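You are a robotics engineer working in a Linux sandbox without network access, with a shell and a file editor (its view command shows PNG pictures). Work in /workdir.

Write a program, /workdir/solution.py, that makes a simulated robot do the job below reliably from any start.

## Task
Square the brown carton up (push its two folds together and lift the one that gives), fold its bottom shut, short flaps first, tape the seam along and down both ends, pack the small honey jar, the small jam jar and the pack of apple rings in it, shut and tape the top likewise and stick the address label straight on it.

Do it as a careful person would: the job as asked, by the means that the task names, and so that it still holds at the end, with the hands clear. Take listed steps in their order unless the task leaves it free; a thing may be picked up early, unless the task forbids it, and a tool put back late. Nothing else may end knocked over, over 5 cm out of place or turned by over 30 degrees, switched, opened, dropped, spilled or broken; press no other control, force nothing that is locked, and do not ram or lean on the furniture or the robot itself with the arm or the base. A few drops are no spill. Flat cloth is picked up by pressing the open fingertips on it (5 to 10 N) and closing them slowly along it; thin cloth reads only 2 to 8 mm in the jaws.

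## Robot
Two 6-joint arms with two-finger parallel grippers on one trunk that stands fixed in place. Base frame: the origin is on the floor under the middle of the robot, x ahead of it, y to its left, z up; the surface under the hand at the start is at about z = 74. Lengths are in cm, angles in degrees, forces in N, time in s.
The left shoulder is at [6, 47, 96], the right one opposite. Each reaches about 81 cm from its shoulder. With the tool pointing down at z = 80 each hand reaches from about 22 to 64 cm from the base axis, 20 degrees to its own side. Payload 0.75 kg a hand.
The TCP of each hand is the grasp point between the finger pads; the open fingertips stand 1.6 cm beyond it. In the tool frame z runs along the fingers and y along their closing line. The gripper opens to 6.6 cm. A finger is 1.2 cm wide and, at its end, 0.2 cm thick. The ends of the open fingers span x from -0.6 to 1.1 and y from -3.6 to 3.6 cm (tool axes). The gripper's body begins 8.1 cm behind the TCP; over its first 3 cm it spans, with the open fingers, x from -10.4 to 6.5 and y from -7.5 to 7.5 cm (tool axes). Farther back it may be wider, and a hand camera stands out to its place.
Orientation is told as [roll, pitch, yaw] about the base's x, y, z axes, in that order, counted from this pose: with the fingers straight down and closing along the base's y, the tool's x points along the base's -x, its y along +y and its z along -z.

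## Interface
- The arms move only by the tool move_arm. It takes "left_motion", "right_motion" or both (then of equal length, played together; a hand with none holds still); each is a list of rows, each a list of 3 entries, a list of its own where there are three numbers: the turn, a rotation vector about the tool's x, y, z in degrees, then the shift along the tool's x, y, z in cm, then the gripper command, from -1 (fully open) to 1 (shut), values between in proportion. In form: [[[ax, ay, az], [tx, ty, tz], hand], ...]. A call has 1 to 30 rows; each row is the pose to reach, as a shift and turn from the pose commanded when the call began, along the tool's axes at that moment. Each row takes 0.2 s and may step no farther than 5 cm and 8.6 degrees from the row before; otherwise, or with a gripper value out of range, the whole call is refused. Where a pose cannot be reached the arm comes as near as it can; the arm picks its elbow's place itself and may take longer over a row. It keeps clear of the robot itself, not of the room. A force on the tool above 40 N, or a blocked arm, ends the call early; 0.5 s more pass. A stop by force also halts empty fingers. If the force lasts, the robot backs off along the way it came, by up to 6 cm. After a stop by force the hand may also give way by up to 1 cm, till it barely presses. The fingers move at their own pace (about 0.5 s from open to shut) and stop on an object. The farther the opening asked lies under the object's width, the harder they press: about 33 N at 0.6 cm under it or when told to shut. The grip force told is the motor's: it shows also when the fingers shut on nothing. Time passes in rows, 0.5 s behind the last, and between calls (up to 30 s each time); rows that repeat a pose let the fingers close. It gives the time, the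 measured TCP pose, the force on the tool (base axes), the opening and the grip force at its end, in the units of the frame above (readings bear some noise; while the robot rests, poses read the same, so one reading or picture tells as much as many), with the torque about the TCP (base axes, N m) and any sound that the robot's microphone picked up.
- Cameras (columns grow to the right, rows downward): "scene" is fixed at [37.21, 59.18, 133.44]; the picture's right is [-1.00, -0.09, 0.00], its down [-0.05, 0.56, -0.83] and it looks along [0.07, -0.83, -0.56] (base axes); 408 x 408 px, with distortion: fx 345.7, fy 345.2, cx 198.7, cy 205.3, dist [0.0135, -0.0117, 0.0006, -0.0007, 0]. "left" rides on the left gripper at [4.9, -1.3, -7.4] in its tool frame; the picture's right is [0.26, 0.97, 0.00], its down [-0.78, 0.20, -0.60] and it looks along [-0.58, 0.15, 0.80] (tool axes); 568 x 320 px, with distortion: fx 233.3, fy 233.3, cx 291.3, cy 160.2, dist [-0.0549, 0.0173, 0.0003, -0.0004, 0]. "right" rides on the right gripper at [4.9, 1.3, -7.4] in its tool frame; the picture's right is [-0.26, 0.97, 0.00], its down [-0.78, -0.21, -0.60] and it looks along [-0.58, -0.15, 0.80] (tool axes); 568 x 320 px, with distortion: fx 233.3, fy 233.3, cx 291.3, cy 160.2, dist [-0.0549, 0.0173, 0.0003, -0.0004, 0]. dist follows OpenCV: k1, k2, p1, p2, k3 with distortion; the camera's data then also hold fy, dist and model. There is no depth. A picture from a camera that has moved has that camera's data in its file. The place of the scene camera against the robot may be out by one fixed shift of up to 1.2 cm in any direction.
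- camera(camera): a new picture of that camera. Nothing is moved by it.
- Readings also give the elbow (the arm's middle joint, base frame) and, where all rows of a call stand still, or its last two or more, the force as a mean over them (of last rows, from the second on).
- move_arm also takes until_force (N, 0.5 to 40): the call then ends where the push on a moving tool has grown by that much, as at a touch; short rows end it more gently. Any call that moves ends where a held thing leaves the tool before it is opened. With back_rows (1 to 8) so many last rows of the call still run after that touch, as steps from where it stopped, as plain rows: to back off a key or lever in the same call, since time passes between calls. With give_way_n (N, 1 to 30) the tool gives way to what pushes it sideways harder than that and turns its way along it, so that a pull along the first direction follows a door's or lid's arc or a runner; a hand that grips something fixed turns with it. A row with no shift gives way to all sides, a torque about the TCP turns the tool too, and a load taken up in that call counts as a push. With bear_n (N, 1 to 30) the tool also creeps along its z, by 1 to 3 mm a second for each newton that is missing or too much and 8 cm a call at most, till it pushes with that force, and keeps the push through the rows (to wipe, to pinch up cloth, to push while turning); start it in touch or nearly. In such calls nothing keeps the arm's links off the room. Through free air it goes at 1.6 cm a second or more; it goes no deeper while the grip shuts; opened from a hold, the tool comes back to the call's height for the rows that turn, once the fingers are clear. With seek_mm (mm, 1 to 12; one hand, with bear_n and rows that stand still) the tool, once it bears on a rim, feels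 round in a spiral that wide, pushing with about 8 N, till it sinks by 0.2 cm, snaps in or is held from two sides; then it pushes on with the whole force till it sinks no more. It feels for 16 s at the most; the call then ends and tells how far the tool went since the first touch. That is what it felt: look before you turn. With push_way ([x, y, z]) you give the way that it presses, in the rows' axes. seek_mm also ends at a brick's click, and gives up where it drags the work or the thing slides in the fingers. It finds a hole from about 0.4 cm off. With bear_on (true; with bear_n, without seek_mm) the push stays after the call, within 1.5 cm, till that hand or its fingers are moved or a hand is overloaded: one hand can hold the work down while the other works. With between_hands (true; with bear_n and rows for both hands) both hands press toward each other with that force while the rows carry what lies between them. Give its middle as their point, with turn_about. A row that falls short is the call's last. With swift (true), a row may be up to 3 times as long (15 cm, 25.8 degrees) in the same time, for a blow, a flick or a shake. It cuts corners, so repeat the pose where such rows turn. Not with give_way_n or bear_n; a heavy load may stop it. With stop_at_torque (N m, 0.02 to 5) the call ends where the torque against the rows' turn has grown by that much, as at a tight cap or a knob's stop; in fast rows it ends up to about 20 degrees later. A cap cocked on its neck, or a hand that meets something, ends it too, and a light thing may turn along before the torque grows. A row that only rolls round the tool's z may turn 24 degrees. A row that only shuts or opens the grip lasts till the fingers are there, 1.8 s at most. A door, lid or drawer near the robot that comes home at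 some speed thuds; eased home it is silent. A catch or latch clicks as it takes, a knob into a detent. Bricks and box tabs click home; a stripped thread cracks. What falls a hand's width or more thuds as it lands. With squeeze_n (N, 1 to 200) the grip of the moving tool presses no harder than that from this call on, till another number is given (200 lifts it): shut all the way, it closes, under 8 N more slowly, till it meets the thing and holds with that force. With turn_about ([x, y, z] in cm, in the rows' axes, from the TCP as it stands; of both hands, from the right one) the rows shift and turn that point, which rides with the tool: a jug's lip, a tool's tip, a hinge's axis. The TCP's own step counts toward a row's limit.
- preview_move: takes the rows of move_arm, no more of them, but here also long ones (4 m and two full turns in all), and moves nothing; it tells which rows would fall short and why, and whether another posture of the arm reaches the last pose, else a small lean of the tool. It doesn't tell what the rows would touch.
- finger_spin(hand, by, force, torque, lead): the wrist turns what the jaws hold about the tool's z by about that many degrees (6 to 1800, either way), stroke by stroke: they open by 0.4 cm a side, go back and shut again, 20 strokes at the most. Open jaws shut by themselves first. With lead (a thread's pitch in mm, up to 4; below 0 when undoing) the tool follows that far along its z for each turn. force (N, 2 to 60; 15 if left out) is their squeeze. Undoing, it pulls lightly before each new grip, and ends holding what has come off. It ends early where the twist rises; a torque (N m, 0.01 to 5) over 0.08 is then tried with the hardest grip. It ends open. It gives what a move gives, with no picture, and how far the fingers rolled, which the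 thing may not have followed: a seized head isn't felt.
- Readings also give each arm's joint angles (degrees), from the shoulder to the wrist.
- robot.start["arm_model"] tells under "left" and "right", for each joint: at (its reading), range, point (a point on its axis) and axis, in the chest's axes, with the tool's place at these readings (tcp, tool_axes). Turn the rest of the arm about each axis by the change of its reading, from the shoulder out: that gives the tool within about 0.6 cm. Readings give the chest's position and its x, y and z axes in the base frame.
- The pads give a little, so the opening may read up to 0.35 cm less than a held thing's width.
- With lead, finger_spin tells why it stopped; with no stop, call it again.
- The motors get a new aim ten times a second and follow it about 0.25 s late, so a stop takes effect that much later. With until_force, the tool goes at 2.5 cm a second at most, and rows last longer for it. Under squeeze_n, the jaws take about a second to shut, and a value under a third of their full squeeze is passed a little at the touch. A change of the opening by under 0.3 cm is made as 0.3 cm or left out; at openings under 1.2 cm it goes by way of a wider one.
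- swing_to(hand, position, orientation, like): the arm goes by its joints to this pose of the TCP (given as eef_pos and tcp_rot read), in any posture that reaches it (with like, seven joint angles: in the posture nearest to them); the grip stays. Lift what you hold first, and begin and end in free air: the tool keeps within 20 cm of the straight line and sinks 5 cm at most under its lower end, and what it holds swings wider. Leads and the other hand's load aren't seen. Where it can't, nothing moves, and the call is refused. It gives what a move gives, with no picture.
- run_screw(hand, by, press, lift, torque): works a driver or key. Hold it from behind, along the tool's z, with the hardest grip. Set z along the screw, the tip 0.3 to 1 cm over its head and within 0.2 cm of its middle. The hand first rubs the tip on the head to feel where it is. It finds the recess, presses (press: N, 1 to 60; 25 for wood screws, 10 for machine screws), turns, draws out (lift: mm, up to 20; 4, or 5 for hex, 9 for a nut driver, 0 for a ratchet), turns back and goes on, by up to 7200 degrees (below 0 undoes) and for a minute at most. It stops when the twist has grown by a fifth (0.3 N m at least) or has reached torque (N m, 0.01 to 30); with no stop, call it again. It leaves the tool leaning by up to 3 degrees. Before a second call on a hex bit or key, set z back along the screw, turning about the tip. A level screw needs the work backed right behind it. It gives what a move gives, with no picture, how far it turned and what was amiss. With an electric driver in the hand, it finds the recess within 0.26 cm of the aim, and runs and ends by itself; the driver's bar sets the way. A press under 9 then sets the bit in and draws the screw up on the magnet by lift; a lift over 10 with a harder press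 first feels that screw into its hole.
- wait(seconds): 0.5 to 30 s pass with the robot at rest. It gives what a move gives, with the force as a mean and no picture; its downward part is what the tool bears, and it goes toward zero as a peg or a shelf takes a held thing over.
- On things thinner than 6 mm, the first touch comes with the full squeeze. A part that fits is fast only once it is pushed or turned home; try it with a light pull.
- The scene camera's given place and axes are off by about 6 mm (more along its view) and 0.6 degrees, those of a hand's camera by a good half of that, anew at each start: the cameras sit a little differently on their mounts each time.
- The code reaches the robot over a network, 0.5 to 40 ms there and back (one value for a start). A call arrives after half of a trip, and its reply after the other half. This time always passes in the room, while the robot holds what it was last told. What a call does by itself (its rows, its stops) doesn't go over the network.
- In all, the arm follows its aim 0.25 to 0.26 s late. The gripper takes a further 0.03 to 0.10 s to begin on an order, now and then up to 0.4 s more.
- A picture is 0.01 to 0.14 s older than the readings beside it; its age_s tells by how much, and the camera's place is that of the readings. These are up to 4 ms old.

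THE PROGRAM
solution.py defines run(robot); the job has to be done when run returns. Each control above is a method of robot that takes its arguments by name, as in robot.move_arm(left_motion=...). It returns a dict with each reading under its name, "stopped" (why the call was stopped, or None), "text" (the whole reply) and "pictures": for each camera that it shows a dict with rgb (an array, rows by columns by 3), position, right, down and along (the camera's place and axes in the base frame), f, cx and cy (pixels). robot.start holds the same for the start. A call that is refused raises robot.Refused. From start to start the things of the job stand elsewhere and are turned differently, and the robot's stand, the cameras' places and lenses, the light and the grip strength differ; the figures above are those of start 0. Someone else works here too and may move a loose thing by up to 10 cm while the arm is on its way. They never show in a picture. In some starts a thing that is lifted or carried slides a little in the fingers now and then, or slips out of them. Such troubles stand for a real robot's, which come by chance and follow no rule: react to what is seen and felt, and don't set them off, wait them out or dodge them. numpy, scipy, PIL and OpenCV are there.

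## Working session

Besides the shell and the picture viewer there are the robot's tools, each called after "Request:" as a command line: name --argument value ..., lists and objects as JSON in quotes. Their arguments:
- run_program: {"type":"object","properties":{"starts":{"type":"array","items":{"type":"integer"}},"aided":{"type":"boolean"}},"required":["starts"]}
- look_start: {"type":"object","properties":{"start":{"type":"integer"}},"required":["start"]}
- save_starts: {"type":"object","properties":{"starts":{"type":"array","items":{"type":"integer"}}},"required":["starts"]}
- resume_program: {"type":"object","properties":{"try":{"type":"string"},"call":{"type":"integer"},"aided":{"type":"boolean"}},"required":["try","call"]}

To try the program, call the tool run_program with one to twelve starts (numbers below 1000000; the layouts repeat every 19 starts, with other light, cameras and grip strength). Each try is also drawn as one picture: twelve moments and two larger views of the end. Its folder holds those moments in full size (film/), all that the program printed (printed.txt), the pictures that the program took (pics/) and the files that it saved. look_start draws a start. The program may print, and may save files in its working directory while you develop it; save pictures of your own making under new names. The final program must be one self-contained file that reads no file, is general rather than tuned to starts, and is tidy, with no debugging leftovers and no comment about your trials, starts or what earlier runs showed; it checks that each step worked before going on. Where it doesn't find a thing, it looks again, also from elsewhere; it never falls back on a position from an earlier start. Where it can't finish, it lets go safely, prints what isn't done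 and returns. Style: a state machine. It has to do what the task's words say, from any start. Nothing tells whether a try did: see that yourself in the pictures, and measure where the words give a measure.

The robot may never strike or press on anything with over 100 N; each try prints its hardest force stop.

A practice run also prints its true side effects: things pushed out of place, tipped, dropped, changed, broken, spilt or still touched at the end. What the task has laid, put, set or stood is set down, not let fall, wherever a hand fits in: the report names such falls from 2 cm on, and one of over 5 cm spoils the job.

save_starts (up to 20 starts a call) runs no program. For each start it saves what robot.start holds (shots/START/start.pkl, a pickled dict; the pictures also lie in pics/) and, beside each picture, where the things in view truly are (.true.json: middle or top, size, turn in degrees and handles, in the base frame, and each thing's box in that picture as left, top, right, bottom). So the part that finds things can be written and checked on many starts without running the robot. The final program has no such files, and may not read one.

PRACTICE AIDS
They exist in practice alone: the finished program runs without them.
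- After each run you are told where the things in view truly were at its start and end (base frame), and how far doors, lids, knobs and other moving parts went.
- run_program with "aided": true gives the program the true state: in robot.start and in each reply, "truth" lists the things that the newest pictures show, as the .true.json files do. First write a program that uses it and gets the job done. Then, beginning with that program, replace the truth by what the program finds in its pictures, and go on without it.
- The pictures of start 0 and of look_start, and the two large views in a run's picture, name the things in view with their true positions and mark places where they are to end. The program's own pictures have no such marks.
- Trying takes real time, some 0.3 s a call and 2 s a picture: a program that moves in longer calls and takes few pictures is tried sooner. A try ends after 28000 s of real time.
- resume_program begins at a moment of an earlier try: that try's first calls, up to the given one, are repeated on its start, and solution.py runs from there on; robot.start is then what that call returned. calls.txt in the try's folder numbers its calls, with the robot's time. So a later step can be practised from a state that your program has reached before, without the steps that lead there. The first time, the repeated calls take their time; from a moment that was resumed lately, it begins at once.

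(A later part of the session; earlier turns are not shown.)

```bash
cd /workdir && cat dev/src/e_poses.py; cat dev/ulib.py; cat dev/picsheet.py; ls runs/089_start438 runs/089_start437
```

```text
# ---------------------------------------------------------------- hand poses, in the carton's frame

HALF_OPEN = 4.0


def leaning(lean, toward, camera):
    """Fingers down, then leaned to point toward a direction, with the hand's camera on a given side."""
    return aim(-Z * cos(lean) + toward * sin(lean), camera)


def flank(point, R, back, side=1):
    """The tool pose in which the fingers' narrow edge touches a point some way back from their tips."""
    return pose(point - R @ vec(side * (0.6 + 0.34 * back), 0, TIP - back), R)


def fold_stop(corner, lean=20, slide=0.0):
    """The left hand as a stop for the fold that stays on the table. It leans away from the rising wall."""
    lean = np.interp(corner, [45, 85, 95], [lean, 42, 47])
    return flank(vec(slide - 16.8, 0, 0.15 + 1.2 * sin(lean) + 0.4 * ramp(corner, 45, 55)), leaning(lean, X, -X), 0, -1)


def fold_lift(corner, slide=0.0):
    """The right hand on the fold that rises. Near upright it presses from above, so that the tube does not slide away."""
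    fold = vec(slide + 2.8 + 14 * cos(corner) + CARD * sin(corner), 0, 0.2 + 14.45 * sin(corner))
    R = leaning(np.interp(corner, [8, 30, 85, 95, 112, 130], [26, 20, -22, -35, -35, -25]), -X, X)
    return flank(fold, R, np.interp(corner, [5, 30, 85, 95], [0, 1.6, 1.6, 2.1]), -1)


def flap_pinch(turn):
    """The way in which the right hand takes the uppermost bottom flap of the lying tube."""
    return [tip(vec(0, -6.7, 14.5) - back * rz(turn) @ Y, rz(turn) @ rx(-dip) @ aim(Y, X)) for dip, back in ((25, 7.5), (12, 3.5), (0, 0))]


def flap_edge(hinge, out, angle):
    """The outer corner of a flap's free edge; out is the direction in which its wall faces."""
    return hinge + FLAP * (Z * cos(angle) - out * sin(angle)) + CARD * (out * cos(angle) + Z * sin(angle))


def short_hook(end, angle):
    """The shut right hand hooked over the short flap at an end (1 or -1)."""
    out, lean = X * end, np.interp(angle, [62, 104], [50, 0])
    slope = max(lean + 17, angle)
    point = flap_edge(out * 10 - Z * 0.38, out, angle) + 2.2 * (out * sin(slope) - Z * cos(slope)) + 0.2 * (out * cos(angle) + Z * sin(angle))
    return tip(point, leaning(lean, out, -Y))


def shorts_hold(height, u=-5.0):
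    """The open right hand with a fingertip on each short flap."""
    R = leaning(18, -X, -Y)
    return tip(vec(u, -2.8, height) - 3.4 * R[:, 1] * np.sign(R[2, 1]), R)


def long_ramp(side, angle):
    """A shut hand lying across the long flap of a side (1 or -1) like a ramp that wedges it inward."""
    ahead = unit(vec(side, -side, 0))
    R = leaning(90 - np.interp(angle, [42, 58, 80], [0, 16, 32]), ahead, -Z - ahead)
    return flank(flap_edge(vec(-7.7, 7, 0) if side > 0 else vec(3.5, -7, 0), Y * side, angle), R, 2.2)


def longs_hold(angle):
    """The left hand with a fingertip on each long flap, and its opening."""
    M = tip(vec(-6, 0, 5.1 * cos(angle) + CARD * sin(angle)), aim(X - 1.3 * Z, -Z))
    return M, min(2 * (7 - 5.1 * sin(angle) + CARD * cos(angle)) - 0.4, OPEN)


def side_hold(height, w=5.5):
    """The shut left hand on the top, beside the tape gun's track."""
    return tip(vec(-2, w, height), aim(unit(X - Y) - Z, -Z))


def corner_grip(end, pitch, away=0.0):
    """An open hand astride an upright edge, in the frame of the point that the carton is turned about."""
    inward = end * unit(Y - X)
    return tip(end * vec(8.02, -5.02, 0) - inward * (away + 0.8 * max(sin(pitch), 0)), aim(inward * cos(pitch) - Z * sin(pitch), Z))


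NOSE = vec(14.2, -5.1, 0)  # the gun's roller, in the frame of the gun's middle
GUN_GRIP = tip(vec(-4.4, -1.72, -0.9), aim(-Z, X))
GUN_POINTS = np.vstack([apply(pose((0, 0, -2.9)), part.points[::3]) for part in GUN.parts])
HANGING = vec(55, 0, 0, 0, 0)


def gun_in_hand(seat):
    """The gun's pose in the tool frame, from the angle by which it has swung down between the fingertips,
    how far it has slid along and across its handle, and its two small turns."""
    hang, along, across, roll, turn = seat
    return about(vec(0, 0, 1.2), -Y, hang) @ inverse(GUN_GRIP) @ twist(vec(along, 0, across, roll, 0, turn))


def handle_grip(G, along, lean):
    """A hand on the handle of the gun that lies at G. Its camera is on that side of the handle which has to end up behind."""
    ahead = unit(G[:3, 0] * (1, 1, 0))
    return tip(apply(G, (along, -1.72, 2.9)) - 0.5 * Z, leaning(lean, ahead, -ahead * G[2, 2]))


def gun_at(u, z, tilt):
    """The gun with its roller over the seam; with no tilt it hangs straight down."""
    R = np.column_stack([-Z, X, -Y]) @ rz(tilt)
    return pose(vec(u, 0, z) - R @ NOSE, R)


def grasp(top, yaw, lean, depth):
    """A hand that takes a thing from above, with its fingertips some way below the thing's top."""
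    return pose(top, rz(yaw)) @ tip(-depth * Z, ry(lean) @ DOWN)


def jar_grip(lean, camera, roll):
    """In a jar's own frame, a hand that takes it from the side which is up when it lies; its camera is on one side (1 or -1) of the fingers."""
    return pose(4 * Z, rz(roll) @ leaning(lean, X, camera * (X * cos(lean) + Z * sin(lean))))


# For each of the goods: its height, its width in the jaws, the squeeze that it takes, and where it goes in the
# carton: u, w and yaw, the lean of the hand that holds it, and the tilt that keeps that hand off the flaps.
Good = collections.namedtuple("Good", "height width squeeze u w yaw lean tilt")
PACKING = {HONEY.name: Good(6.8, 4.7, 15, -4.6, 3.8, 0, -4, 11),
           JAM.name: Good(6.8, 4.7, 15, -3.7, -1.9, 8, 12, 10.5),
           PACK.name: Good(7.0, 4.5, 8, 3.9, 1.1, -7, 0, -8)}


def packed_foot(good):
    """A thing's pose as it touches the carton's floor."""
    return pose((good.u, good.w, 2.4 * abs(sin(good.tilt)) - 9.05), rz(good.yaw + 90) @ rx(good.tilt))


def packed_grasp(good):
    """The right hand as it stands a thing on the carton's floor."""
    return packed_foot(good) @ grasp(good.height * Z, 0, good.lean, 2.2)


# The stages of a stroke with the tape gun: the roller's u and z, the gun's tilt, and the push along u and z.
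TO_WALL = [(15, 3, -40, 0, 0), (13, -2.1, -62, 0, 0)]
ON_WALL = [(11.5, -2.1, -62, 0, 0), (11.5, -2.1, -62, -6, 0)]
UP_WALL = [(11.5, -1.5, -68, -5, 4), (11.5, 0.5, -68, -5, 4)]
ONTO_TOP = [(10.3, 2.2, -45, -5, 1), (9.7, 1.3, -27, -3, -6)]
ALONG_TOP = [(7, 1.3, -10, -3, -7), (2, 1.3, -10, -3, -9), (-4, 1.3, 0, -2, -8), (-9.3, 1.4, 25, -1, -7)]
OVER_EDGE = [(-10.8, 1.4, 45, 0, -6), (-11.4, 0.4, 60, 5, -5)]
DOWN_WALL = [(-11.5, -0.4, 69, 8, -3), (-11.5, -2, 69, 8, -2), (-11.5, -4.3, 64, 8, -1)]
CUT = [(-10.35 - max(1.15, 2.3 * cos(tilt) - 1.3 * sin(tilt)), -4.6, tilt, 4, -2) for tilt in (55, 45, 35, 25)]
AWAY = [(-15, -5, 20, 0, 0), (-16, 8, 0, 0, 0)]

LABEL_SPOT = pose((0, 3.3, CARD))  # in the label's own frame, x runs from its free end to its far end
LABEL_PINCH = tip(vec(-3.3, 0, 0), aim(X * cos(20) - Z * sin(20), Y))  # one finger over and one under the free end


def label_press(x, height=0.0):
    """The right hand with its fingertips side by side on the label."""
    return tip(vec(x, 0, height + 0.1), leaning(10, -X, X))
"""U('083_start307'): the pictures of an unaided FINAL run, calibrated as the program would (wrist postures guessed as it chooses them)"""
exec(open('/workdir/dev/vlib.py').read())
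ST0=pickle.load(open('/workdir/shots/0/start.pkl','rb'))
class U:
    Refused=KeyError
    def __init__(s,run,calib=True):
        s.dir='/workdir/runs/%s/pics/'%run; s.run=run
        s.files={}
        for f in glob.glob(s.dir+'*.png'):
            n,e=os.path.basename(f)[:-4].split('_')
            if int(n): s.files[int(n)]=e
        s.start=dict(ST0); s.job=job=Job(s); job.rig.wait=lambda t:None
        s.n=1; job.choose_perches(job.eyes.take('scene')); s.read={}; s.perch={}
        for n in sorted(s.files):
            h=s.files[n]
            if h=='scene': continue
            a=job.arms[h]; M=camera_pose(s.data(n,False))@inverse(job.eyes.mount[h])
            try: q=a.posture([M])
            except Trouble: q=a.solve(M,a.q)
            s.read[n]=a.reading=q
        s.ns=sorted(s.files)
        if calib:
            f='/workdir/runs/%s/calib.pkl'%run
            ns=s.ns[1:21]; P=[s.pic(n) for n in ns]
            if not os.path.exists(f):
                place=next(p for p in (job.find_flat([p]) for p in P[:3]) if p is not None)
                place,sup=job.eyes.calibrate(CARTON,lying_carton,place,P); pickle.dump((place,sup,job.eyes.errors),open(f,'wb'))
            s.place,s.sup,job.eyes.errors=pickle.load(open(f,'rb')); job.carton=job.before=np.r_[s.place,2]
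    def data(s,n,rgb=True):
        b=s.dir+'%03d_%s'%(n,s.files[n]); d=json.load(open(b+'.json')) if os.path.exists(b+'.json') else json.load(open(s.dir+'000_scene.json'))
        if rgb: d['rgb']=cv2.imread(b+'.png')[...,::-1]
        return d
    def camera(s,camera): return dict(pictures={camera:s.data(s.n)})
    def pic(s,n,flip=False):
        s.n=n; h=s.files[n]
        if h!='scene': s.job.arms[h].reading=Arm.flipped(s.read[n]) if flip else s.read[n]
        p=s.job.eyes.take(h); p.n=n; return p
    def pics(s,a,b): return [s.pic(n) for n in s.ns if a<=n<=b]
"""picsheet.py RUN_startS cols scale n1 n2 ... : contact sheet from the pics/ folder -> view/a.png"""
import sys,glob,cv2,numpy as np
run,c,s=sys.argv[1],int(sys.argv[2]),float(sys.argv[3]); ims=[]
for n in sys.argv[4:]:
    r=run
    if ':' in n: r,n=n.split(':'); r=run.split('_')[0]+'_start'+r
    f=sorted(glob.glob('/workdir/runs/%s/pics/%03d_*.png'%(r,int(n))))[0]
    im=cv2.resize(cv2.imread(f),None,fx=s,fy=s,interpolation=cv2.INTER_AREA if s<1 else cv2.INTER_CUBIC); cv2.putText(im,r[9:]+':'+n,(3,14),0,.5,(0,0,255),1); ims.append(im)
H=max(i.shape[0] for i in ims); W=max(i.shape[1] for i in ims)
ims=[np.pad(i,((0,H-i.shape[0]),(0,W-i.shape[1]),(0,0))) for i in ims]; ims+=[ims[0]*0]*(-len(ims)%c)
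cv2.imwrite('/workdir/view/a.png',np.vstack([np.hstack(ims[i:i+c]) for i in range(0,len(ims),c)]))
runs/089_start437:
calls.txt
film
film.png
pics
printed.txt
solution.py

runs/089_start438:
calls.txt
film
film.png
pics
printed.txt
solution.py
```

```bash
cd /workdir && sed -n 395,480p runs/089_start438/calls.txt | tr '\n' ';'; echo; ls runs/089_start438/pics | grep png | tr '\n' ' ' | cut -c1-4000; echo; cat runs/089_start437/printed.txt; grep -l "found no way" runs/*/printed.txt runs/*/full.txt 2>/dev/null | head -30
```

```text
395 654.2 s camera;396 655.2 s wait;397 655.3 s camera;398 656.3 s wait;399 656.4 s camera;400 658.6 s swing_to;401 659.8 s swing_to;402 660.7 s swing_to;403 661.5 s swing_to;404 664.1 s move_arm;405 665.6 s swing_to;406 667.0 s swing_to;407 667.0 s camera;408 668.1 s wait;409 668.1 s camera;410 669.1 s wait;411 669.2 s camera;412 671.3 s swing_to;413 672.4 s swing_to;414 673.3 s swing_to;415 674.2 s swing_to;416 676.8 s move_arm;417 678.2 s swing_to;418 679.6 s swing_to;419 679.6 s camera;420 680.7 s wait;421 680.7 s camera;422 681.8 s wait;423 681.8 s camera;424 683.9 s swing_to;425 685.0 s swing_to;426 685.9 s swing_to;427 686.8 s swing_to;428 689.4 s move_arm;429 690.8 s swing_to;430 692.2 s swing_to;431 692.2 s camera;432 693.3 s wait;433 693.3 s camera;434 694.4 s wait;435 694.4 s camera;436 696.5 s swing_to;437 697.6 s swing_to;438 698.6 s swing_to;439 699.4 s swing_to;440 702.2 s move_arm;441 703.6 s swing_to;442 705.0 s swing_to;443 705.1 s camera;444 706.1 s wait;445 706.1 s camera;446 707.2 s wait;447 707.2 s camera;448 709.4 s swing_to;449 710.5 s swing_to;450 711.4 s swing_to;451 712.3 s swing_to;452 714.9 s move_arm;453 716.3 s swing_to;454 717.7 s swing_to;455 717.7 s camera;456 718.8 s wait;457 718.8 s camera;458 719.9 s wait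;459 719.9 s camera;460 722.0 s swing_to;461 723.1 s swing_to;462 724.0 s swing_to;463 724.9 s swing_to;464 727.5 s move_arm;465 728.9 s swing_to;466 730.3 s swing_to;467 730.3 s camera;468 731.4 s wait;469 731.4 s camera;470 732.5 s wait;471 732.5 s camera;472 734.6 s swing_to;473 735.7 s swing_to;474 736.7 s swing_to;475 737.5 s swing_to;476 740.2 s move_arm;477 741.6 s swing_to;478 743.1 s swing_to;479 743.1 s camera;480 744.1 s wait;
000_left.png 000_right.png 000_scene.png 001_scene.png 005_scene.png 007_left.png 009_right.png 014_left.png 018_left.png 021_left.png 025_left.png 028_left.png 032_left.png 035_left.png 039_left.png 046_right.png 050_right.png 054_right.png 059_right.png 063_right.png 066_right.png 071_right.png 077_right.png 081_scene.png 082_scene.png 088_right.png 094_right.png 100_right.png 108_right.png 113_scene.png 118_left.png 122_left.png 127_left.png 130_left.png 134_scene.png 136_left.png 138_right.png 140_scene.png 142_left.png 147_scene.png 149_left.png 151_scene.png 153_left.png 156_scene.png 158_left.png 160_right.png 166_scene.png 174_scene.png 177_scene.png 182_scene.png 193_scene.png 195_left.png 197_right.png 202_scene.png 204_left.png 218_scene.png 220_left.png 222_right.png 225_scene.png 227_left.png 238_scene.png 240_left.png 242_right.png 245_scene.png 247_left.png 258_scene.png 260_left.png 262_right.png 265_scene.png 267_left.png 282_scene.png 284_left.png 286_right.png 289_scene.png 291_left.png 302_scene.png 304_left.png 306_right.png 309_scene.png 311_right.png 315_scene.png 317_right.png 319_scene.png 321_right.png 331_scene.png 333_right.png 375_scene.png 377_left.png 379_right.png 382_left.png 387_right.png 390_scene.png 392_left.png 394_right.png 397_scene.png 413_scene.png 415_left.png 417_right.png 420_scene.png 422_left.png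 431_scene.png 433_left.png 435_right.png 447_scene.png 449_left.png 451_right.png 463_scene.png 465_left.png 467_right.png 479_scene.png 481_left.png 483_right.png 495_scene.png 497_left.png 499_right.png 511_scene.png 513_left.png 515_right.png 527_scene.png 529_left.png 531_right.png 543_scene.png 545_left.png 547_right.png 559_scene.png 561_left.png 563_right.png 575_scene.png 577_left.png 579_right.png 591_scene.png 593_left.png 595_right.png 607_scene.png 609_left.png 611_right.png 623_scene.png 625_left.png 627_right.png 

put_in: stopped in row 7 (right hand): the held thing left the tool; the commanded pose is now the measured one
take_stock: not found: jam jar
find_good: the fallen jam jar is not found
find_good: the fallen jam jar is not found
find_good: the fallen jam jar is not found
find_good: the fallen jam jar is not found
find_good: the fallen jam jar is not found
find_good: the fallen jam jar is not found
find_good: the fallen jam jar is not found
find_good: the fallen jam jar is not found
find_good: the fallen jam jar is not found
find_good: the fallen jam jar is not found
find_good: the fallen jam jar is not found
find_good: the fallen jam jar is not found
find_good: the fallen jam jar is not found
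find_good: tried too often
Not finished: the goods are not all packed; its top is not taped shut; the label is not stuck on
runs/003_start0/printed.txt
runs/005_start0/printed.txt
runs/048_start18/printed.txt
runs/089_start438/printed.txt
runs/066_start11/full.txt
runs/066_start13/full.txt
runs/066_start16/full.txt
runs/066_start2/full.txt
runs/066_start7/full.txt
runs/067_start7/full.txt
runs/069_start21/full.txt
runs/069_start6/full.txt
runs/074_start26/full.txt
runs/074_start51/full.txt
runs/076_start203/full.txt
runs/084_start29/full.txt
runs/084_start311/full.txt
runs/085_start311/full.txt
runs/088_start311/full.txt
runs/088_start407/full.txt
```

View /workdir/runs/089_start438/film.png

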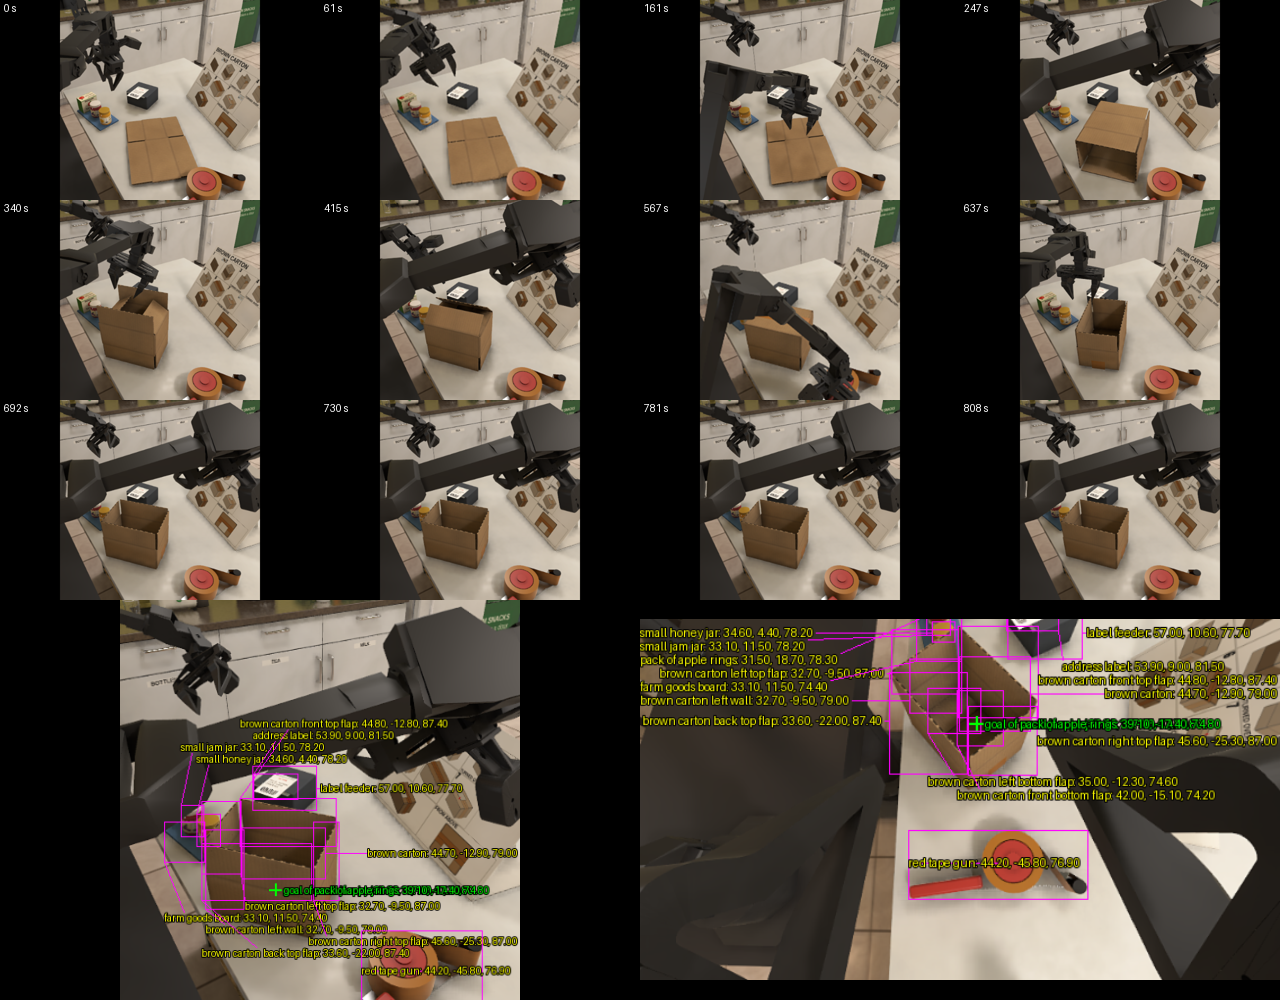

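```bash
cd /workdir && grep -h -B2 -A3 "found no way" runs/0[6-8]*/full.txt | cut -c1-260 | head -120; cat dev/build.py
```

```text
167 7m square>assess
172 7m assess>stand_up true(42.9 -13.5 -94.8 84.6)
  !! 176 swing_to refused it found no way there; nothing moved
   at [('stand_up', 1529), ('travel', 1097), ('travel', 470), ('swing', 375), ('call', 360)] 
>> stand_up: swing_to was refused: it found no way there; nothing moved
176 7m stand_up>recover
180 7m recover>assess
185 7m assess>stand_up true(42.9 -13.5 -94.8 84.6)
  !! 189 swing_to refused it found no way there; nothing moved
   at [('stand_up', 1529), ('travel', 1097), ('travel', 470), ('swing', 375), ('call', 360)] 
>> stand_up: swing_to was refused: it found no way there; nothing moved
189 7m stand_up>recover
193 7m recover>assess
198 7m assess>stand_up true(42.9 -13.5 -94.8 84.6)
  !! 202 swing_to refused it found no way there; nothing moved
   at [('stand_up', 1529), ('travel', 1097), ('travel', 470), ('swing', 375), ('call', 360)] 
>> stand_up: swing_to was refused: it found no way there; nothing moved
202 7m stand_up>recover
206 8m recover>assess
211 8m assess>stand_up true(42.9 -13.5 -94.8 84.6)
  !! 215 swing_to refused it found no way there; nothing moved
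   at [('stand_up', 1529), ('travel', 1097), ('travel', 470), ('swing', 375), ('call', 360)] 
>> stand_up: swing_to was refused: it found no way there; nothing moved
215 8m stand_up>recover
219 8m recover>assess
224 8m assess>stand_up true(42.9 -13.5 -94.8 84.6)
  !! 228 swing_to refused it found no way there; nothing moved
   at [('stand_up', 1529), ('travel', 1097), ('travel', 470), ('swing', 375), ('call', 360)] 
>> stand_up: swing_to was refused: it found no way there; nothing moved
228 8m stand_up>recover
232 8m recover>assess
237 8m assess>stand_up true(42.9 -13.5 -94.8 84.6)
  !! 241 swing_to refused it found no way there; nothing moved
   at [('stand_up', 1529), ('travel', 1097), ('travel', 470), ('swing', 375), ('call', 360)] 
>> stand_up: swing_to was refused: it found no way there; nothing moved
241 8m stand_up>recover
245 8m recover>assess
250 9m assess>stand_up true(42.9 -13.5 -94.8 84.6)
  !! 254 swing_to refused it found no way there; nothing moved
   at [('stand_up', 1529), ('travel', 1097), ('travel', 470), ('swing', 375), ('call', 360)] 
>> stand_up: swing_to was refused: it found no way there; nothing moved
254 9m stand_up>recover
258 9m recover>assess
263 9m assess>stand_up true(42.9 -13.5 -94.8 84.6)
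  !! 267 swing_to refused it found no way there; nothing moved
   at [('stand_up', 1529), ('travel', 1097), ('travel', 470), ('swing', 375), ('call', 360)] 
>> stand_up: swing_to was refused: it found no way there; nothing moved
267 9m stand_up>recover
271 9m recover>assess
276 9m assess>stand_up true(42.9 -13.5 -94.8 84.6)
--
     moved 134 brown carton (45 -8 74) (43 -15 74) (20 10 0) -105.0
138 5m assess>stand_up true(41.0 -21.7 -105.4 86.4)
  !! 142 swing_to refused it found no way there; nothing moved
   at [('stand_up', 1529), ('travel', 1097), ('travel', 470), ('swing', 375), ('call', 360)] 
>> stand_up: swing_to was refused: it found no way there; nothing moved
142 5m stand_up>recover
146 5m recover>assess
151 5m assess>stand_up true(41.0 -21.7 -105.4 86.4)
  !! 155 swing_to refused it found no way there; nothing moved
   at [('stand_up', 1529), ('travel', 1097), ('travel', 470), ('swing', 375), ('call', 360)] 
>> stand_up: swing_to was refused: it found no way there; nothing moved
155 5m stand_up>recover
159 6m recover>assess
164 6m assess>stand_up true(41.0 -21.7 -105.4 86.4)
  !! 168 swing_to refused it found no way there; nothing moved
   at [('stand_up', 1529), ('travel', 1097), ('travel', 470), ('swing', 375), ('call', 360)] 
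>> stand_up: swing_to was refused: it found no way there; nothing moved
168 6m stand_up>recover
172 6m recover>assess
177 6m assess>stand_up true(41.0 -21.7 -105.4 86.4)
  !! 181 swing_to refused it found no way there; nothing moved
   at [('stand_up', 1529), ('travel', 1097), ('travel', 470), ('swing', 375), ('call', 360)] 
>> stand_up: swing_to was refused: it found no way there; nothing moved
181 6m stand_up>recover
185 6m recover>assess
190 6m assess>stand_up true(41.0 -21.7 -105.4 86.4)
  !! 194 swing_to refused it found no way there; nothing moved
   at [('stand_up', 1529), ('travel', 1097), ('travel', 470), ('swing', 375), ('call', 360)] 
>> stand_up: swing_to was refused: it found no way there; nothing moved
194 6m stand_up>recover
198 6m recover>assess
203 6m assess>stand_up true(41.0 -21.7 -105.4 86.4)
  !! 207 swing_to refused it found no way there; nothing moved
   at [('stand_up', 1529), ('travel', 1097), ('travel', 470), ('swing', 375), ('call', 360)] 
>> stand_up: swing_to was refused: it found no way there; nothing moved
207 7m stand_up>recover
211 7m recover>assess
216 7m assess>stand_up true(41.0 -21.7 -105.4 86.4)
  !! 220 swing_to refused it found no way there; nothing moved
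   at [('stand_up', 1529), ('travel', 1097), ('travel', 470), ('swing', 375), ('call', 360)] 
>> stand_up: swing_to was refused: it found no way there; nothing moved
220 7m stand_up>recover
224 7m recover>assess
229 7m assess>stand_up true(41.0 -21.7 -105.4 86.4)
  !! 233 swing_to refused it found no way there; nothing moved
   at [('stand_up', 1529), ('travel', 1097), ('travel', 470), ('swing', 375), ('call', 360)] 
>> stand_up: swing_to was refused: it found no way there; nothing moved
233 7m stand_up>recover
237 7m recover>assess
242 7m assess>stand_up true(41.0 -21.7 -105.4 86.4)
--
     moved 262 pack of apple rings (34 -3 76) (31 -2 76) (8 4 7) -15.0
266 11m assess>stand_up true(41.7 -25.0 -49.3 83.0)
  !! 269 swing_to refused it found no way there; nothing moved
   at [('stand_up', 1529), ('travel', 1097), ('travel', 470), ('swing', 375), ('call', 360)] 
>> stand_up: swing_to was refused: it found no way there; nothing moved
269 11m stand_up>recover
  !! 270 recover:1353 right hand out of reach, approached as far as the arm can: row 7 (row 7: the arm would meet the robot's body; short by 0.9 cm and 
   at [('recover', 1353), ('withdraw', 1134), ('go', 383), ('move', 410), ('play', 443)] 
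--
276 11m recover>assess
281 11m assess>stand_up true(41.8 -25.0 -49.3 83.0)
  !! 284 swing_to refused it found no way there; nothing moved
   at [('stand_up', 1529), ('travel', 1097), ('travel', 470), ('swing', 375), ('call', 360)] 
>> stand_up: swing_to was refused: it found no way there; nothing moved
284 11m stand_up>recover
  !! 285 recover:1353 right hand out of reach, approached as far as the arm can: row 7 (row 7: the arm would meet the robot's body; short by 1.1 cm and 
   at [('recover', 1353), ('withdraw', 1134), ('go', 383), ('move', 410), ('play', 443)] 
--
"""build.py [--final] [stop=STATE] [resume=RUN:STATE[:k]] [key=value ...]"""
import sys,glob,pickle,re
def source():
    s=''.join(open(f).read().rstrip('\n')+'\n\n\n' for f in sorted(glob.glob('/workdir/dev/src/*.py'))).rstrip('\n')+'\n'
    return s.replace('\n\n\n    ','\n\n    ')
if __name__=='__main__':
    s=source()
    if '--final' not in sys.argv:
        o=dict(a.split('=',1) for a in sys.argv[1:])
        if 'resume' in o:
            r=o['resume'].split(':'); f=sorted(glob.glob('/workdir/runs/%s/snap_*_%s.pkl'%(r[0],r[1])))[int(r[2]) if len(r)>2 else 0]
            o['resume']=f; print('resume',r[0],'call',int(f.split('snap_')[1].split('_')[0]))
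        s+='\n\nOPTIONS=%r\n'%o+open('/workdir/dev/harness.py').read()
    open('/workdir/solution.py','w').write(s); compile(s,'solution.py','exec')
```

```bash
cd /workdir && ls dev; cat dev/vlib.py; cat dev/harness.py 2>/dev/null | head -220
```

```text
__pycache__
brief.py
build.py
cal053.pkl
calls.py
casts.py
crop.py
dry.py
dry2.py
dryall.sh
dryfar.py
dryfetch.py
dryhooks.py
dryjar.py
drytopple.py
ed.py
edge0.py
edge1.py
exp_close.py
exp_flap.py
exp_flip.py
exp_fold.py
exp_gun.py
exp_long.py
exp_pack.py
exp_square.py
exp_stand.py
exp_tape.py
exp_top.py
exp_vflip.py
feval.py
final_083.py
final_086.py
final_087.py
final_089.py
findset
flipq.py
fset.py
gunlib.py
gunlog.py
harness.py
laydraw.py
layouts.pkl
layouts.py
lib.py
mkset.py
montage.py
old
picsheet.py
report.py
sheet.py
show.py
spans.py
src
src_065
src_069
src_074
src_076
src_083
src_084
src_085
src_086
src_087
src_088a
src_089
strk.py
strokes.py
strz.py
sysid.py
sysid2.py
sysid3.py
torq.py
ulib.py
utape.py
vlib.py
x.py
x1.py
x_088.py
x_drop.py
x_edge.py
x_flip.py
x_inject.py
x_near.py
x_over.py
x_probe.py
import sys,glob,pickle,json,os,time,warnings; warnings.simplefilter('ignore')
sys.path.insert(0,'/workdir/dev')
import build as _b; _s=_b.source(); open('/tmp/src.py','w').write(_s); exec(compile(_s,'/tmp/src.py','exec'))
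np.set_printoptions(precision=2,suppress=True,linewidth=170)
import lib as L
def loadlog(r): return pickle.load(open(glob.glob('/workdir/runs/%s*/log.pkl'%r)[0],'rb'))
def alltruth(log):
    d={}
    for e in log:
        for t in e['reply'].get('truth',[]): d[t['name']]=t
    return d
class TB:
    def __init__(s,tr): s.truth=list(tr.values()) if isinstance(tr,dict) else tr
def draw(p,parts,places,s=2,reach=3):
    im=cv2.resize(np.clip(255*(p.rgb[...,::-1]/255)**.8,0,255).astype('uint8'),None,fx=s,fy=s,interpolation=cv2.INTER_CUBIC)
    e=find_edges(p,parts,places,reach)
    for t,n,o,c,v in zip(e['target'],e['normals'],e['offset'],e['clarity'],e['open_view']):
        q=(t-n*o+.5)*s-.5; cv2.circle(im,(int(round(q[0])),int(round(q[1]))),1,(0,255,0) if c>.3 and abs(o)<2 else (0,0,255) if v else (255,128,0),-1)
    return im
def sheet(ims,c,name='a'):
    H=max(i.shape[0] for i in ims); W=max(i.shape[1] for i in ims)
    ims=[np.pad(i,((0,H-i.shape[0]),(0,W-i.shape[1]),(0,0))) for i in ims]; ims+=[ims[0]*0]*(-len(ims)%c)
    cv2.imwrite('/workdir/view/%s.png'%name,np.vstack([np.hstack(ims[i:i+c]) for i in range(0,len(ims),c)]))
PAL=dict(dark=(60,60,60),card=(40,90,150),orange=(0,140,255),red=(0,0,255),yellow=(0,255,255),green=(0,200,0),blue=(255,80,0),cream=(170,255,200),pale=(255,255,255),slate=(110,110,110))
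def classes(p):
    im=np.full(p.rgb.shape,(128,0,128),float)
    for n in('pale','slate','dark','card','cream','orange','red','yellow','green','blue'):
        a=p.maps[n][...,None]; im=im*(1-a)+a*np.array(PAL[n])
    return im.astype('uint8')
class Replay:
    """feeds logged pictures (old Bot logs) through Eyes"""
    def __init__(s,st):
        s.start=pickle.load(open('/workdir/shots/%d/start.pkl'%st,'rb')); s.arms={h:Arm(h,s.start) for h in HANDS}; s.robot=s; s.eyes=Eyes(s)
    def camera(s,camera): return s.e['reply']
    def wait(s,t): pass
    def pic(s,e):
        s.e=e
        for a in s.arms.values(): a.read(e['last'])
        return s.eyes.take(e['cam'])
TRUE={'tape gun':'red tape gun','honey jar':'small honey jar','jam jar':'small jam jar','pack of apple rings':'pack of apple rings','board':'farm goods board','label feeder':'address label'}
def true_place(th,tr):
    t=tr.get(TRUE[th.name])
    return None if t is None else vec(*t['centre'][:2],t['yaw'],74 if th is FEEDER else t['foot_top_z'][0])
def load053(st):
    log=loadlog('053_start%d'%st); tr=alltruth(log); B,th=L.box_truth(TB(tr)); true=vec(B[0,3],B[1,3],heading(B[:3,0]))
    R=Replay(st); P=[R.pic(e) for i,e in enumerate(log) if e['kind']=='pic' and (e.get('tag')=='all' or log[i-1]['kind']=='wait')]
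    y,sup=R.eyes.calibrate(CARTON,lying_carton,true,P)
    return R,P,tr,y,true
def snaps(run,state): return [pickle.load(open(f,'rb')) for f in sorted(glob.glob('/workdir/runs/%s*/snap_*_%s.pkl'%(run,state)))]
class Log:
    """Log('054_start0'): job as at the given snapshot, and the logged pictures through its eyes"""
    Refused=KeyError
    def __init__(s,run,state='*',k=-1):
        s.log=loadlog(run+'/' if False else run) if '/' in run else pickle.load(open('/workdir/runs/%s/log.pkl'%run,'rb'))
        f=sorted(glob.glob('/workdir/runs/%s/snap_*_%s.pkl'%(run,state)))[k]; s.snap=snap=pickle.load(open(f,'rb')); s.start=snap['start']
        s.dir='/workdir/runs/%s/'%run; s.job=job=Job(s); restore(job,snap); job.rig.wait=lambda t:None
        s.tr=snap['seen']
    def camera(s,camera):
        r=s.e['reply']
        return dict(r,pictures={camera:dict(r['pictures'][camera],rgb=cv2.imread(s.dir+s.e['file'])[...,::-1])}) if 'file' in s.e else r
    def pic(s,e):
        if not isinstance(e,dict): e=[x for x in s.log if x['n']==e][0]
        s.e=e
        for a in s.job.arms.values(): a.read(e['last'])
        p=s.job.eyes.take(e['cam']); p.n=e['n']; p.truth=e['reply'].get('truth'); p.who=e['who']; return p
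    def pics(s,state=None,a=0,b=99999): return [s.pic(e) for e in s.log if e['kind']=='pic' and (state is None or e['state']==state) and a<=e['n']<=b]
exec(open('/workdir/dev/report.py').read())
import pickle,sys,time,copy,traceback,warnings; warnings.simplefilter('ignore')
sys.path.insert(0,'/workdir/dev')
import lib as L
cv2.setNumThreads(1)
_print=print; _full=open('full.txt','w')
def say(*a): _print(*a,file=_full,flush=True)
def print(*a,**k):
    e=sys.exc_info()
    if e[0]: say('   at',[(x.name,x.lineno) for x in traceback.extract_tb(e[2])][1:6],'' if issubclass(e[0],Trouble) else 'BUG %r'%e[1])
    say('>>',*a)
    if 'quiet' not in OPTIONS: _print(str(a[0])[:100])
np.set_printoptions(precision=1,suppress=True,linewidth=170)
class Proxy:
    def __init__(s,robot,n=0):
        s.r=robot; s.start=robot.start; s.Refused=robot.Refused; s.n=n; s.log=[]; s.truth=robot.start.get('truth',[]); s.seen={}; s.fresh={}; s.last=robot.start; s.state=''; s.heard=''
    def __getattr__(s,name):
        def f(**k):
            s.n+=1
            try: r=getattr(s.r,name)(**k)
            except s.Refused as e: say('  !!',s.n,name,'refused',str(e)[:150]); raise
            if 'clock' in r: s.last=r
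            if 'truth' in r:
                s.truth=r['truth']
                if name=='camera':
                    for t in s.truth:
                        o=s.seen.get(t['name'])
                        if o and 'centre' in t and not t['name'].endswith(('flap','wall','apple','top')) and np.linalg.norm(np.subtract(o['centre'],t['centre']))>1.5: say('     moved',s.n,t['name'],f0(o['centre']),f0(t['centre']),t.get('yaw'),t.get('tilt',''))
                    s.seen.update({t['name']:t for t in s.truth}); s.fresh.update({t['name']:t for t in s.truth})
            if name in('move_arm','swing_to'): s.fresh={}
            fr=sys._getframe(1); who=[]
            while fr:
                if isinstance(fr.f_locals.get('self'),Job) and fr.f_code.co_name not in('step','g'): who.append('%s:%d'%(fr.f_code.co_name,fr.f_lineno))
                fr=fr.f_back
            e=dict(kind='pic' if name=='camera' else name,n=s.n,t=time.time(),reply={a:b for a,b in r.items() if a not in('text','pictures')},last={a:b for a,b in s.last.items() if a not in('text','pictures','truth')},who=who,state=s.state,cam=k.get('camera'))
            if name!='camera': e['reply'].pop('truth',0)
            else:
                d=r['pictures'][k['camera']]; e['file']='p%03d_%s_%s.png'%(s.n,k['camera'],s.state); cv2.imwrite(e['file'],d['rgb'][...,::-1]); e['reply']['pictures']={k['camera']:{a:b for a,b in d.items() if a!='rgb'}}
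            e['goal']={h:a.goal for h,a in s.job.arms.items()}; e['load']={h:a.load for h,a in s.job.arms.items()}
            if len(s.log): s.log[-1].update(goal=e['goal'],load=e['load'],tool={h:a.tool for h,a in s.job.arms.items()})
            s.log.append(e)
            x=[l for l in r.get('text','').split('\n') if l.startswith(('stopped','heard')) or 'out of reach' in l]
            s.heard+=''.join(w.strip()[0] for l in x if l.startswith('heard') for w in l[6:].split(',') if w.strip() in('rip','snap'))+('.' if s.state=='tape' and name=='move_arm' else '')
            x=[l for l in x if not re.fullmatch(r'heard: (rip|snap|, )*',l)]
            if x: say('  !!',s.n,who[-1] if who else '',re.sub(r' \(the readings.*|the force on the tool passed its limit|stopped in ','',' | '.join(x))[:130])
            return r
        return f
def snapshot(job):
    return dict(job={k:v for k,v in vars(job).items() if k not in('rig','arms','eyes','pictures','visits','good','gun_kind')},visits=dict(job.visits),good=job.good and job.good.name,holds={h:tuple(v) for h,v in job.holds.items()},
        arms={h:vars(a) for h,a in job.arms.items()},eyes={k:v for k,v in vars(job.eyes).items() if k not in('rig','arms')},seen=job.rig.robot.seen)
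exec(open('/workdir/dev/report.py').read())
def run(robot):
    snap=pickle.load(open(OPTIONS['resume'],'rb')) if 'resume' in OPTIONS else None
    px=Proxy(robot,snap['n'] if snap else 0); state='survey'
    if snap: px.start=snap['start']; px.seen=snap['seen']
    job=px.job=Job(px); hook_job(job,px); t0=time.time()
    if snap: restore(job,snap); state=OPTIONS.get('goto',snap['state']); px.last=snap['last']
    else: pickle.dump(px.start,open('start.pkl','wb'))
    def dump():
        d=snapshot(job); d['job'].pop('holds'); pickle.dump(dict(d,n=px.n,state=state,start=dict(px.start,pictures={k:dict(v,rgb=None) for k,v in px.start['pictures'].items()}),last={a:b for a,b in px.last.items() if a!='pictures'}),open('snap_%04d_%s.pkl'%(px.n,state),'wb'))
        pickle.dump(px.log,open('log.pkl','wb'))
    try:
        if 'exp' in OPTIONS:
            exec(open('/workdir/'+OPTIONS['exp']).read(),globals()); px.state='exp'; state=experiment(job,px) or 'done'
        while state not in('done',OPTIONS.get('stop')):
            if time.time()-t0>60*float(OPTIONS.get('minutes',75)): print('OUT OF TIME'); break
            dump(); px.state=state; new=job.step(state)
            try: report(job,px,state,new,time.time()-t0)
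            except Exception: traceback.print_exc(file=_full)
            state=new
    except Exception as e: print('CRASH',px.n,state,repr(e)[:90])
    finally: dump()
```

```bash
cd /workdir && cat dev/dry.py | head -120; cat dev/dryall.sh; sed -n 1,80p dev/report.py | cut -c1-220
```

```text
"""dry.py RUN [CALL]: runs solution.py on a kinematic fake robot, with the truth of that run"""
import sys,os,runpy; sys.path.insert(0,'/workdir/dev')
from lib import *
class Fake:
    class Refused(Exception): pass
    def __init__(s,run,n):
        log=pickle.load(open(glob.glob('/workdir/runs/%s*/log.pkl'%run)[0],'rb')); s.tr={}
        e=[x for x in log if x['n']==n][0] if n else log[0]
        for x in (log[::-1] if not n else [x for x in log if x['n']<=n]):
            for t in x['reply'].get('truth',[]): s.tr[t['name']]=t
        for x in pickle.load(open('/workdir/runs/024_start18/log.pkl','rb')):
            for t in x['reply'].get('truth',[]): s.tr.setdefault(t['name'],t)
        s.pics={x['cam']:x['reply']['pictures'][x['cam']] for x in log if x['kind']=='pic'}
        s.st=dict(e['last']); s.cmd=dict(e['cmd']); s.k={h:Kin(h) for h in s.cmd}
        s.q={h:np.array(s.st[h+'_joint angles'])[[0,1,3,4,5,6]]*s.k[h].sg for h in s.cmd}; s.start=s.rep(); s.worst={}
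    def rep(s): return dict(s.st,truth=list(s.tr.values()),text='',stopped=None,pictures={})
    def put(s,h,M,off=MID,like=None):
        q=s.k[h].ik(M,s.q[h] if like is None else like); s.cmd[h]=M
        if q is None: print('DRY out of reach',h,M[:3,3]); return
        if like is None and abs(q-s.q[h]).max()>25: print('DRY joint jump',h,s.q[h],q)
        s.q[h]=q; m=s.k[h].fk(q-off)
        s.st[h+'_eef_pos']=m[:3,3].tolist(); s.st[h+'_tcp_rot']=R2rpy(m[:3,:3]).tolist(); s.st[h+'_joint angles']=np.insert((q-off)*s.k[h].sg,2,0).tolist()
    def move_arm(s,left_motion=None,right_motion=None,**k):
        for h,m in(('left',left_motion),('right',right_motion)):
            if m:
                C=s.cmd[h]
                for r in m: s.put(h,C@T(r[1],Rv(r[0])))
                n=len(m)
        s.st['clock']+=.2*n+.5
        return s.rep()
    def swing_to(s,hand,position,orientation,like=None):
        s.put(hand,T(position,rpy2R(orientation)),0*MID,s.q[hand] if like is None else np.array(like)[[0,1,3,4,5,6]]*s.k[hand].sg); return s.rep()
    def camera(s,camera): return dict(s.rep(),pictures={camera:s.pics.get(camera) or dict(rgb=np.zeros((9,9,3),'uint8'),position=[0,0,0],right=X,down=Y,along=Z,f=1,cx=0,cy=0)})
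    def wait(s,seconds): return s.rep()
os.makedirs('/tmp/dry',exist_ok=True); os.chdir('/tmp/dry')
import io,contextlib
buf=io.StringIO()
try:
    with contextlib.redirect_stdout(buf): f=Fake(sys.argv[1],int(sys.argv[2]) if len(sys.argv)>2 else 0); runpy.run_path('/workdir/solution.py')['run'](f)
    print('dry ok, t=%.0f'%f.st['clock'])
except Exception as e:
    import traceback; print('DRY FAIL',[x.lineno for x in traceback.extract_tb(e.__traceback__) if 'lib.py' not in x.filename][2:],repr(e))
L=buf.getvalue().split('\n'); print('\n'.join(L if os.environ.get('V') else [l for l in L if 'DRY' in l][:5]))
cd /workdir; python3 dev/dry2.py 0,1,2,3,4,5,6,7,8,9 "$@" > /tmp/o1 & python3 dev/dry2.py 10,11,12,13,14,15,16,17,18 "$@" > /tmp/o2; wait; cat /tmp/o1 /tmp/o2 | sed -e 's/\. \+/ /g' -e 's/\[ \+/[/g' -e 's/\.\]/]/g'
TRUE={'tape gun':'red tape gun','honey jar':'small honey jar','jam jar':'small jam jar','pack of apple rings':'pack of apple rings','board':'farm goods board','label feeder':'address label'}
def tb(tr): return L.box_truth(type('T',(),dict(truth=list(tr.values()) if isinstance(tr,dict) else tr)))
def f1(v): return '('+' '.join('%.1f'%x for x in v)+')'
def f0(v): return '('+' '.join('%.0f'%x for x in v)+')'
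def true_box(job,tr):
    """true carton in my frame: B, corner, flaps dict"""
    tr=list(tr.values()) if isinstance(tr,dict) else tr
    B,th=tb(tr)
    if B is None: return None,th,{}
    return job.dev_T@B,th,{t['name'][13:-5]:t['now'] for t in tr if t['name'].endswith('flap')}
def true_standing(job,tr,yaw):
    B,th,fl=true_box(job,tr)
    if B is None: return None
    up=B[2,1]>0; u=B[:3,0]*np.sign(cos(heading(B[:3,0])-yaw)); w=np.cross(Z,u); side='top' if up else 'bottom'
    names=[{(2,1):'back',(2,-1):'front',(0,1):'right',(0,-1):'left'}[(int(abs(d@B[:3,:3]).argmax()),int(np.sign((d@B[:3,:3])[abs(d@B[:3,:3]).argmax()])))] for d in(w,u,-w,-u)]
    return np.r_[B[:2,3],heading(u),B[2,3]+4.8,th if up else 180-th,[fl.get(n+' '+side,np.nan) for n in names]],np.degrees(np.arccos(min(abs(B[2,1]),1)))
def restore(job,snap):
    vars(job).update(snap['job']); vars(job.eyes).update(snap['eyes'])
    if 'visits' in snap: job.visits.update(snap['visits']); job.good=next((t for t in GOODS if t.name==snap['good']),None); job.holds={h:Hold(*v[:3]) for h,v in snap['holds'].items()}
    else: job.carton=job.before=job.flat if job.box is None else job.box
    for h,a in job.arms.items(): vars(a).update(snap['arms'][h])
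def box_line(job,tr):
    if job.lying:
        B,th,_=true_box(job,tr)
        if B is None: return ''
        c=B[:3,3]-B[:3,0]*(7*cos(th)-7); t=vec(c[0],c[1],heading(B[:3,0]),th); e=job.carton-t
        return ' true%s%s'%(f1(t),' ERR%s'%f1(e) if np.any(abs(e)>(.5,.5,1.5,3)) else '')
    t=true_standing(job,tr,job.carton[2])
    if t is None: return ''
    t,tilt=t; e=job.carton-t
    return ' true%s%s%s%s'%(f1(t[:3]),f0(t[4:]),' TILT%.0f'%tilt if tilt>3 else '',' ERR%s%s'%(f1(e[:4]),f0(e[4:])) if np.any(abs(e)>(.5,.5,1.5,.6,3,12,12,12,12)) else '')
def thing_err(job,n,t):
    p=job.places[n]; return vec(*(p[:2]-apply(job.dev_T,t['centre'])[:2]),0 if 'jar' in n else wrap(p[2]-t['yaw']-heading(job.dev_T[:,0]),180))
def report(job,px,state,new,t):
    s='%d %.0fm %s>%s'%(px.n,t/60,state,new)
    if px.seen and job.carton is not None:
        if state=='survey':
            B,_=tb(px.seen); job.dev_T=planar(*job.carton[:3])@inverse(planar(B[0,3],B[1,3],heading(B[:3,0]))); s+=' off%s'%f1(job.carton[:3]-(B[0,3],B[1,3],heading(B[:3,0])))
        if state=='take_stock':
            for n in job.places:
                if TRUE[n] in px.seen:
                    e=thing_err(job,n,px.seen[TRUE[n]])
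                    if abs(e*(1,1,.2)).max()>.5: s+=' ERR %s%s'%(n.split()[0],f1(e))
        if state=='check_label' and 'address label' in px.fresh:
            t=px.fresh['address label']; s+=' label%s yaw%.1f'%(f1(apply(inverse(job.frame@LABEL_SPOT)@job.dev_T,t['centre'])),wrap(t['yaw']+heading(job.dev_T[:,0])-job.carton[2]+90,180))
    if state=='assess' and job.lost: s+=' LOST '+','.join(n.split()[0] for n in job.lost)
    if state=='tape': s+=' '+px.heard; px.heard=''
    if state in('check_tape','check_label') and job.pictures:
        cv2.imwrite('tape_%d.png'%px.n,np.hstack([unrolled(p,job.frame,9) for p in job.pictures]))
        if state=='check_tape': s+=' '+f0(100*job.tape_seen())
    say(s+''.join(px.notes)); px.notes.clear()
def hook_job(job,px):
    """prints the error of each carton measurement"""
    px.notes=[]; f=type(job).find_carton
    def g(self,*a,**k):
        try: return f(self,*a,**k)
        finally:
            if px.seen and hasattr(job,'dev_T'):
                try: px.notes.append(box_line(job,px.fresh))
                except Exception as e: px.notes.append(repr(e))
    type(job).find_carton=g
    rr=type(job).roll
    def roll(self,stages,*a,**k):
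        if 'fine' not in OPTIONS or px.state!='tape' or stages is AWAY: return rr(self,stages,*a,**k)
        for i,x in enumerate(stages):
            n=len(self.rig.heard); rr(self,[x],*a,**(k if i==len(stages)-1 else {})); trace(self,px,x,self.rig.heard[n:])
    type(job).roll=roll
    ff=type(job).fit_carton
    def h(self,guess):
        r=ff(self,guess)
        if sys._getframe(1).f_code.co_name=='confirm_carton':
            fo,op=r[2].sum(0); d=(r[0]-self.carton)[:4]
            if fo<.65*op or op<60 or abs(d/(1,1,4,6)).max()>.7: px.notes.append(' cf%d/%d%s'%(fo,op,f1(d)))
        return r
    type(job).fit_carton=h
def unrolled(p,F,k=12):
    s,w=np.meshgrid(np.arange(-20,20,1/k),np.arange(8,-8,-1/k)); u=np.clip(s,-10.35,10.35); z=.35-(abs(s)-abs(u))
    px,seen=p.project(apply(F,np.stack([u,w,z],-1))); im=p.sample(p.rgb,px)[...,::-1]*seen[...,None]
    eye=apply(inverse(F),p.pose[:3,3]); im[(s>10.35)&(eye[0]<12)|(s<-10.35)&(eye[0]>-12)]=0
    im=np.clip(255*(im/255)**.8,0,255).astype('uint8')
```

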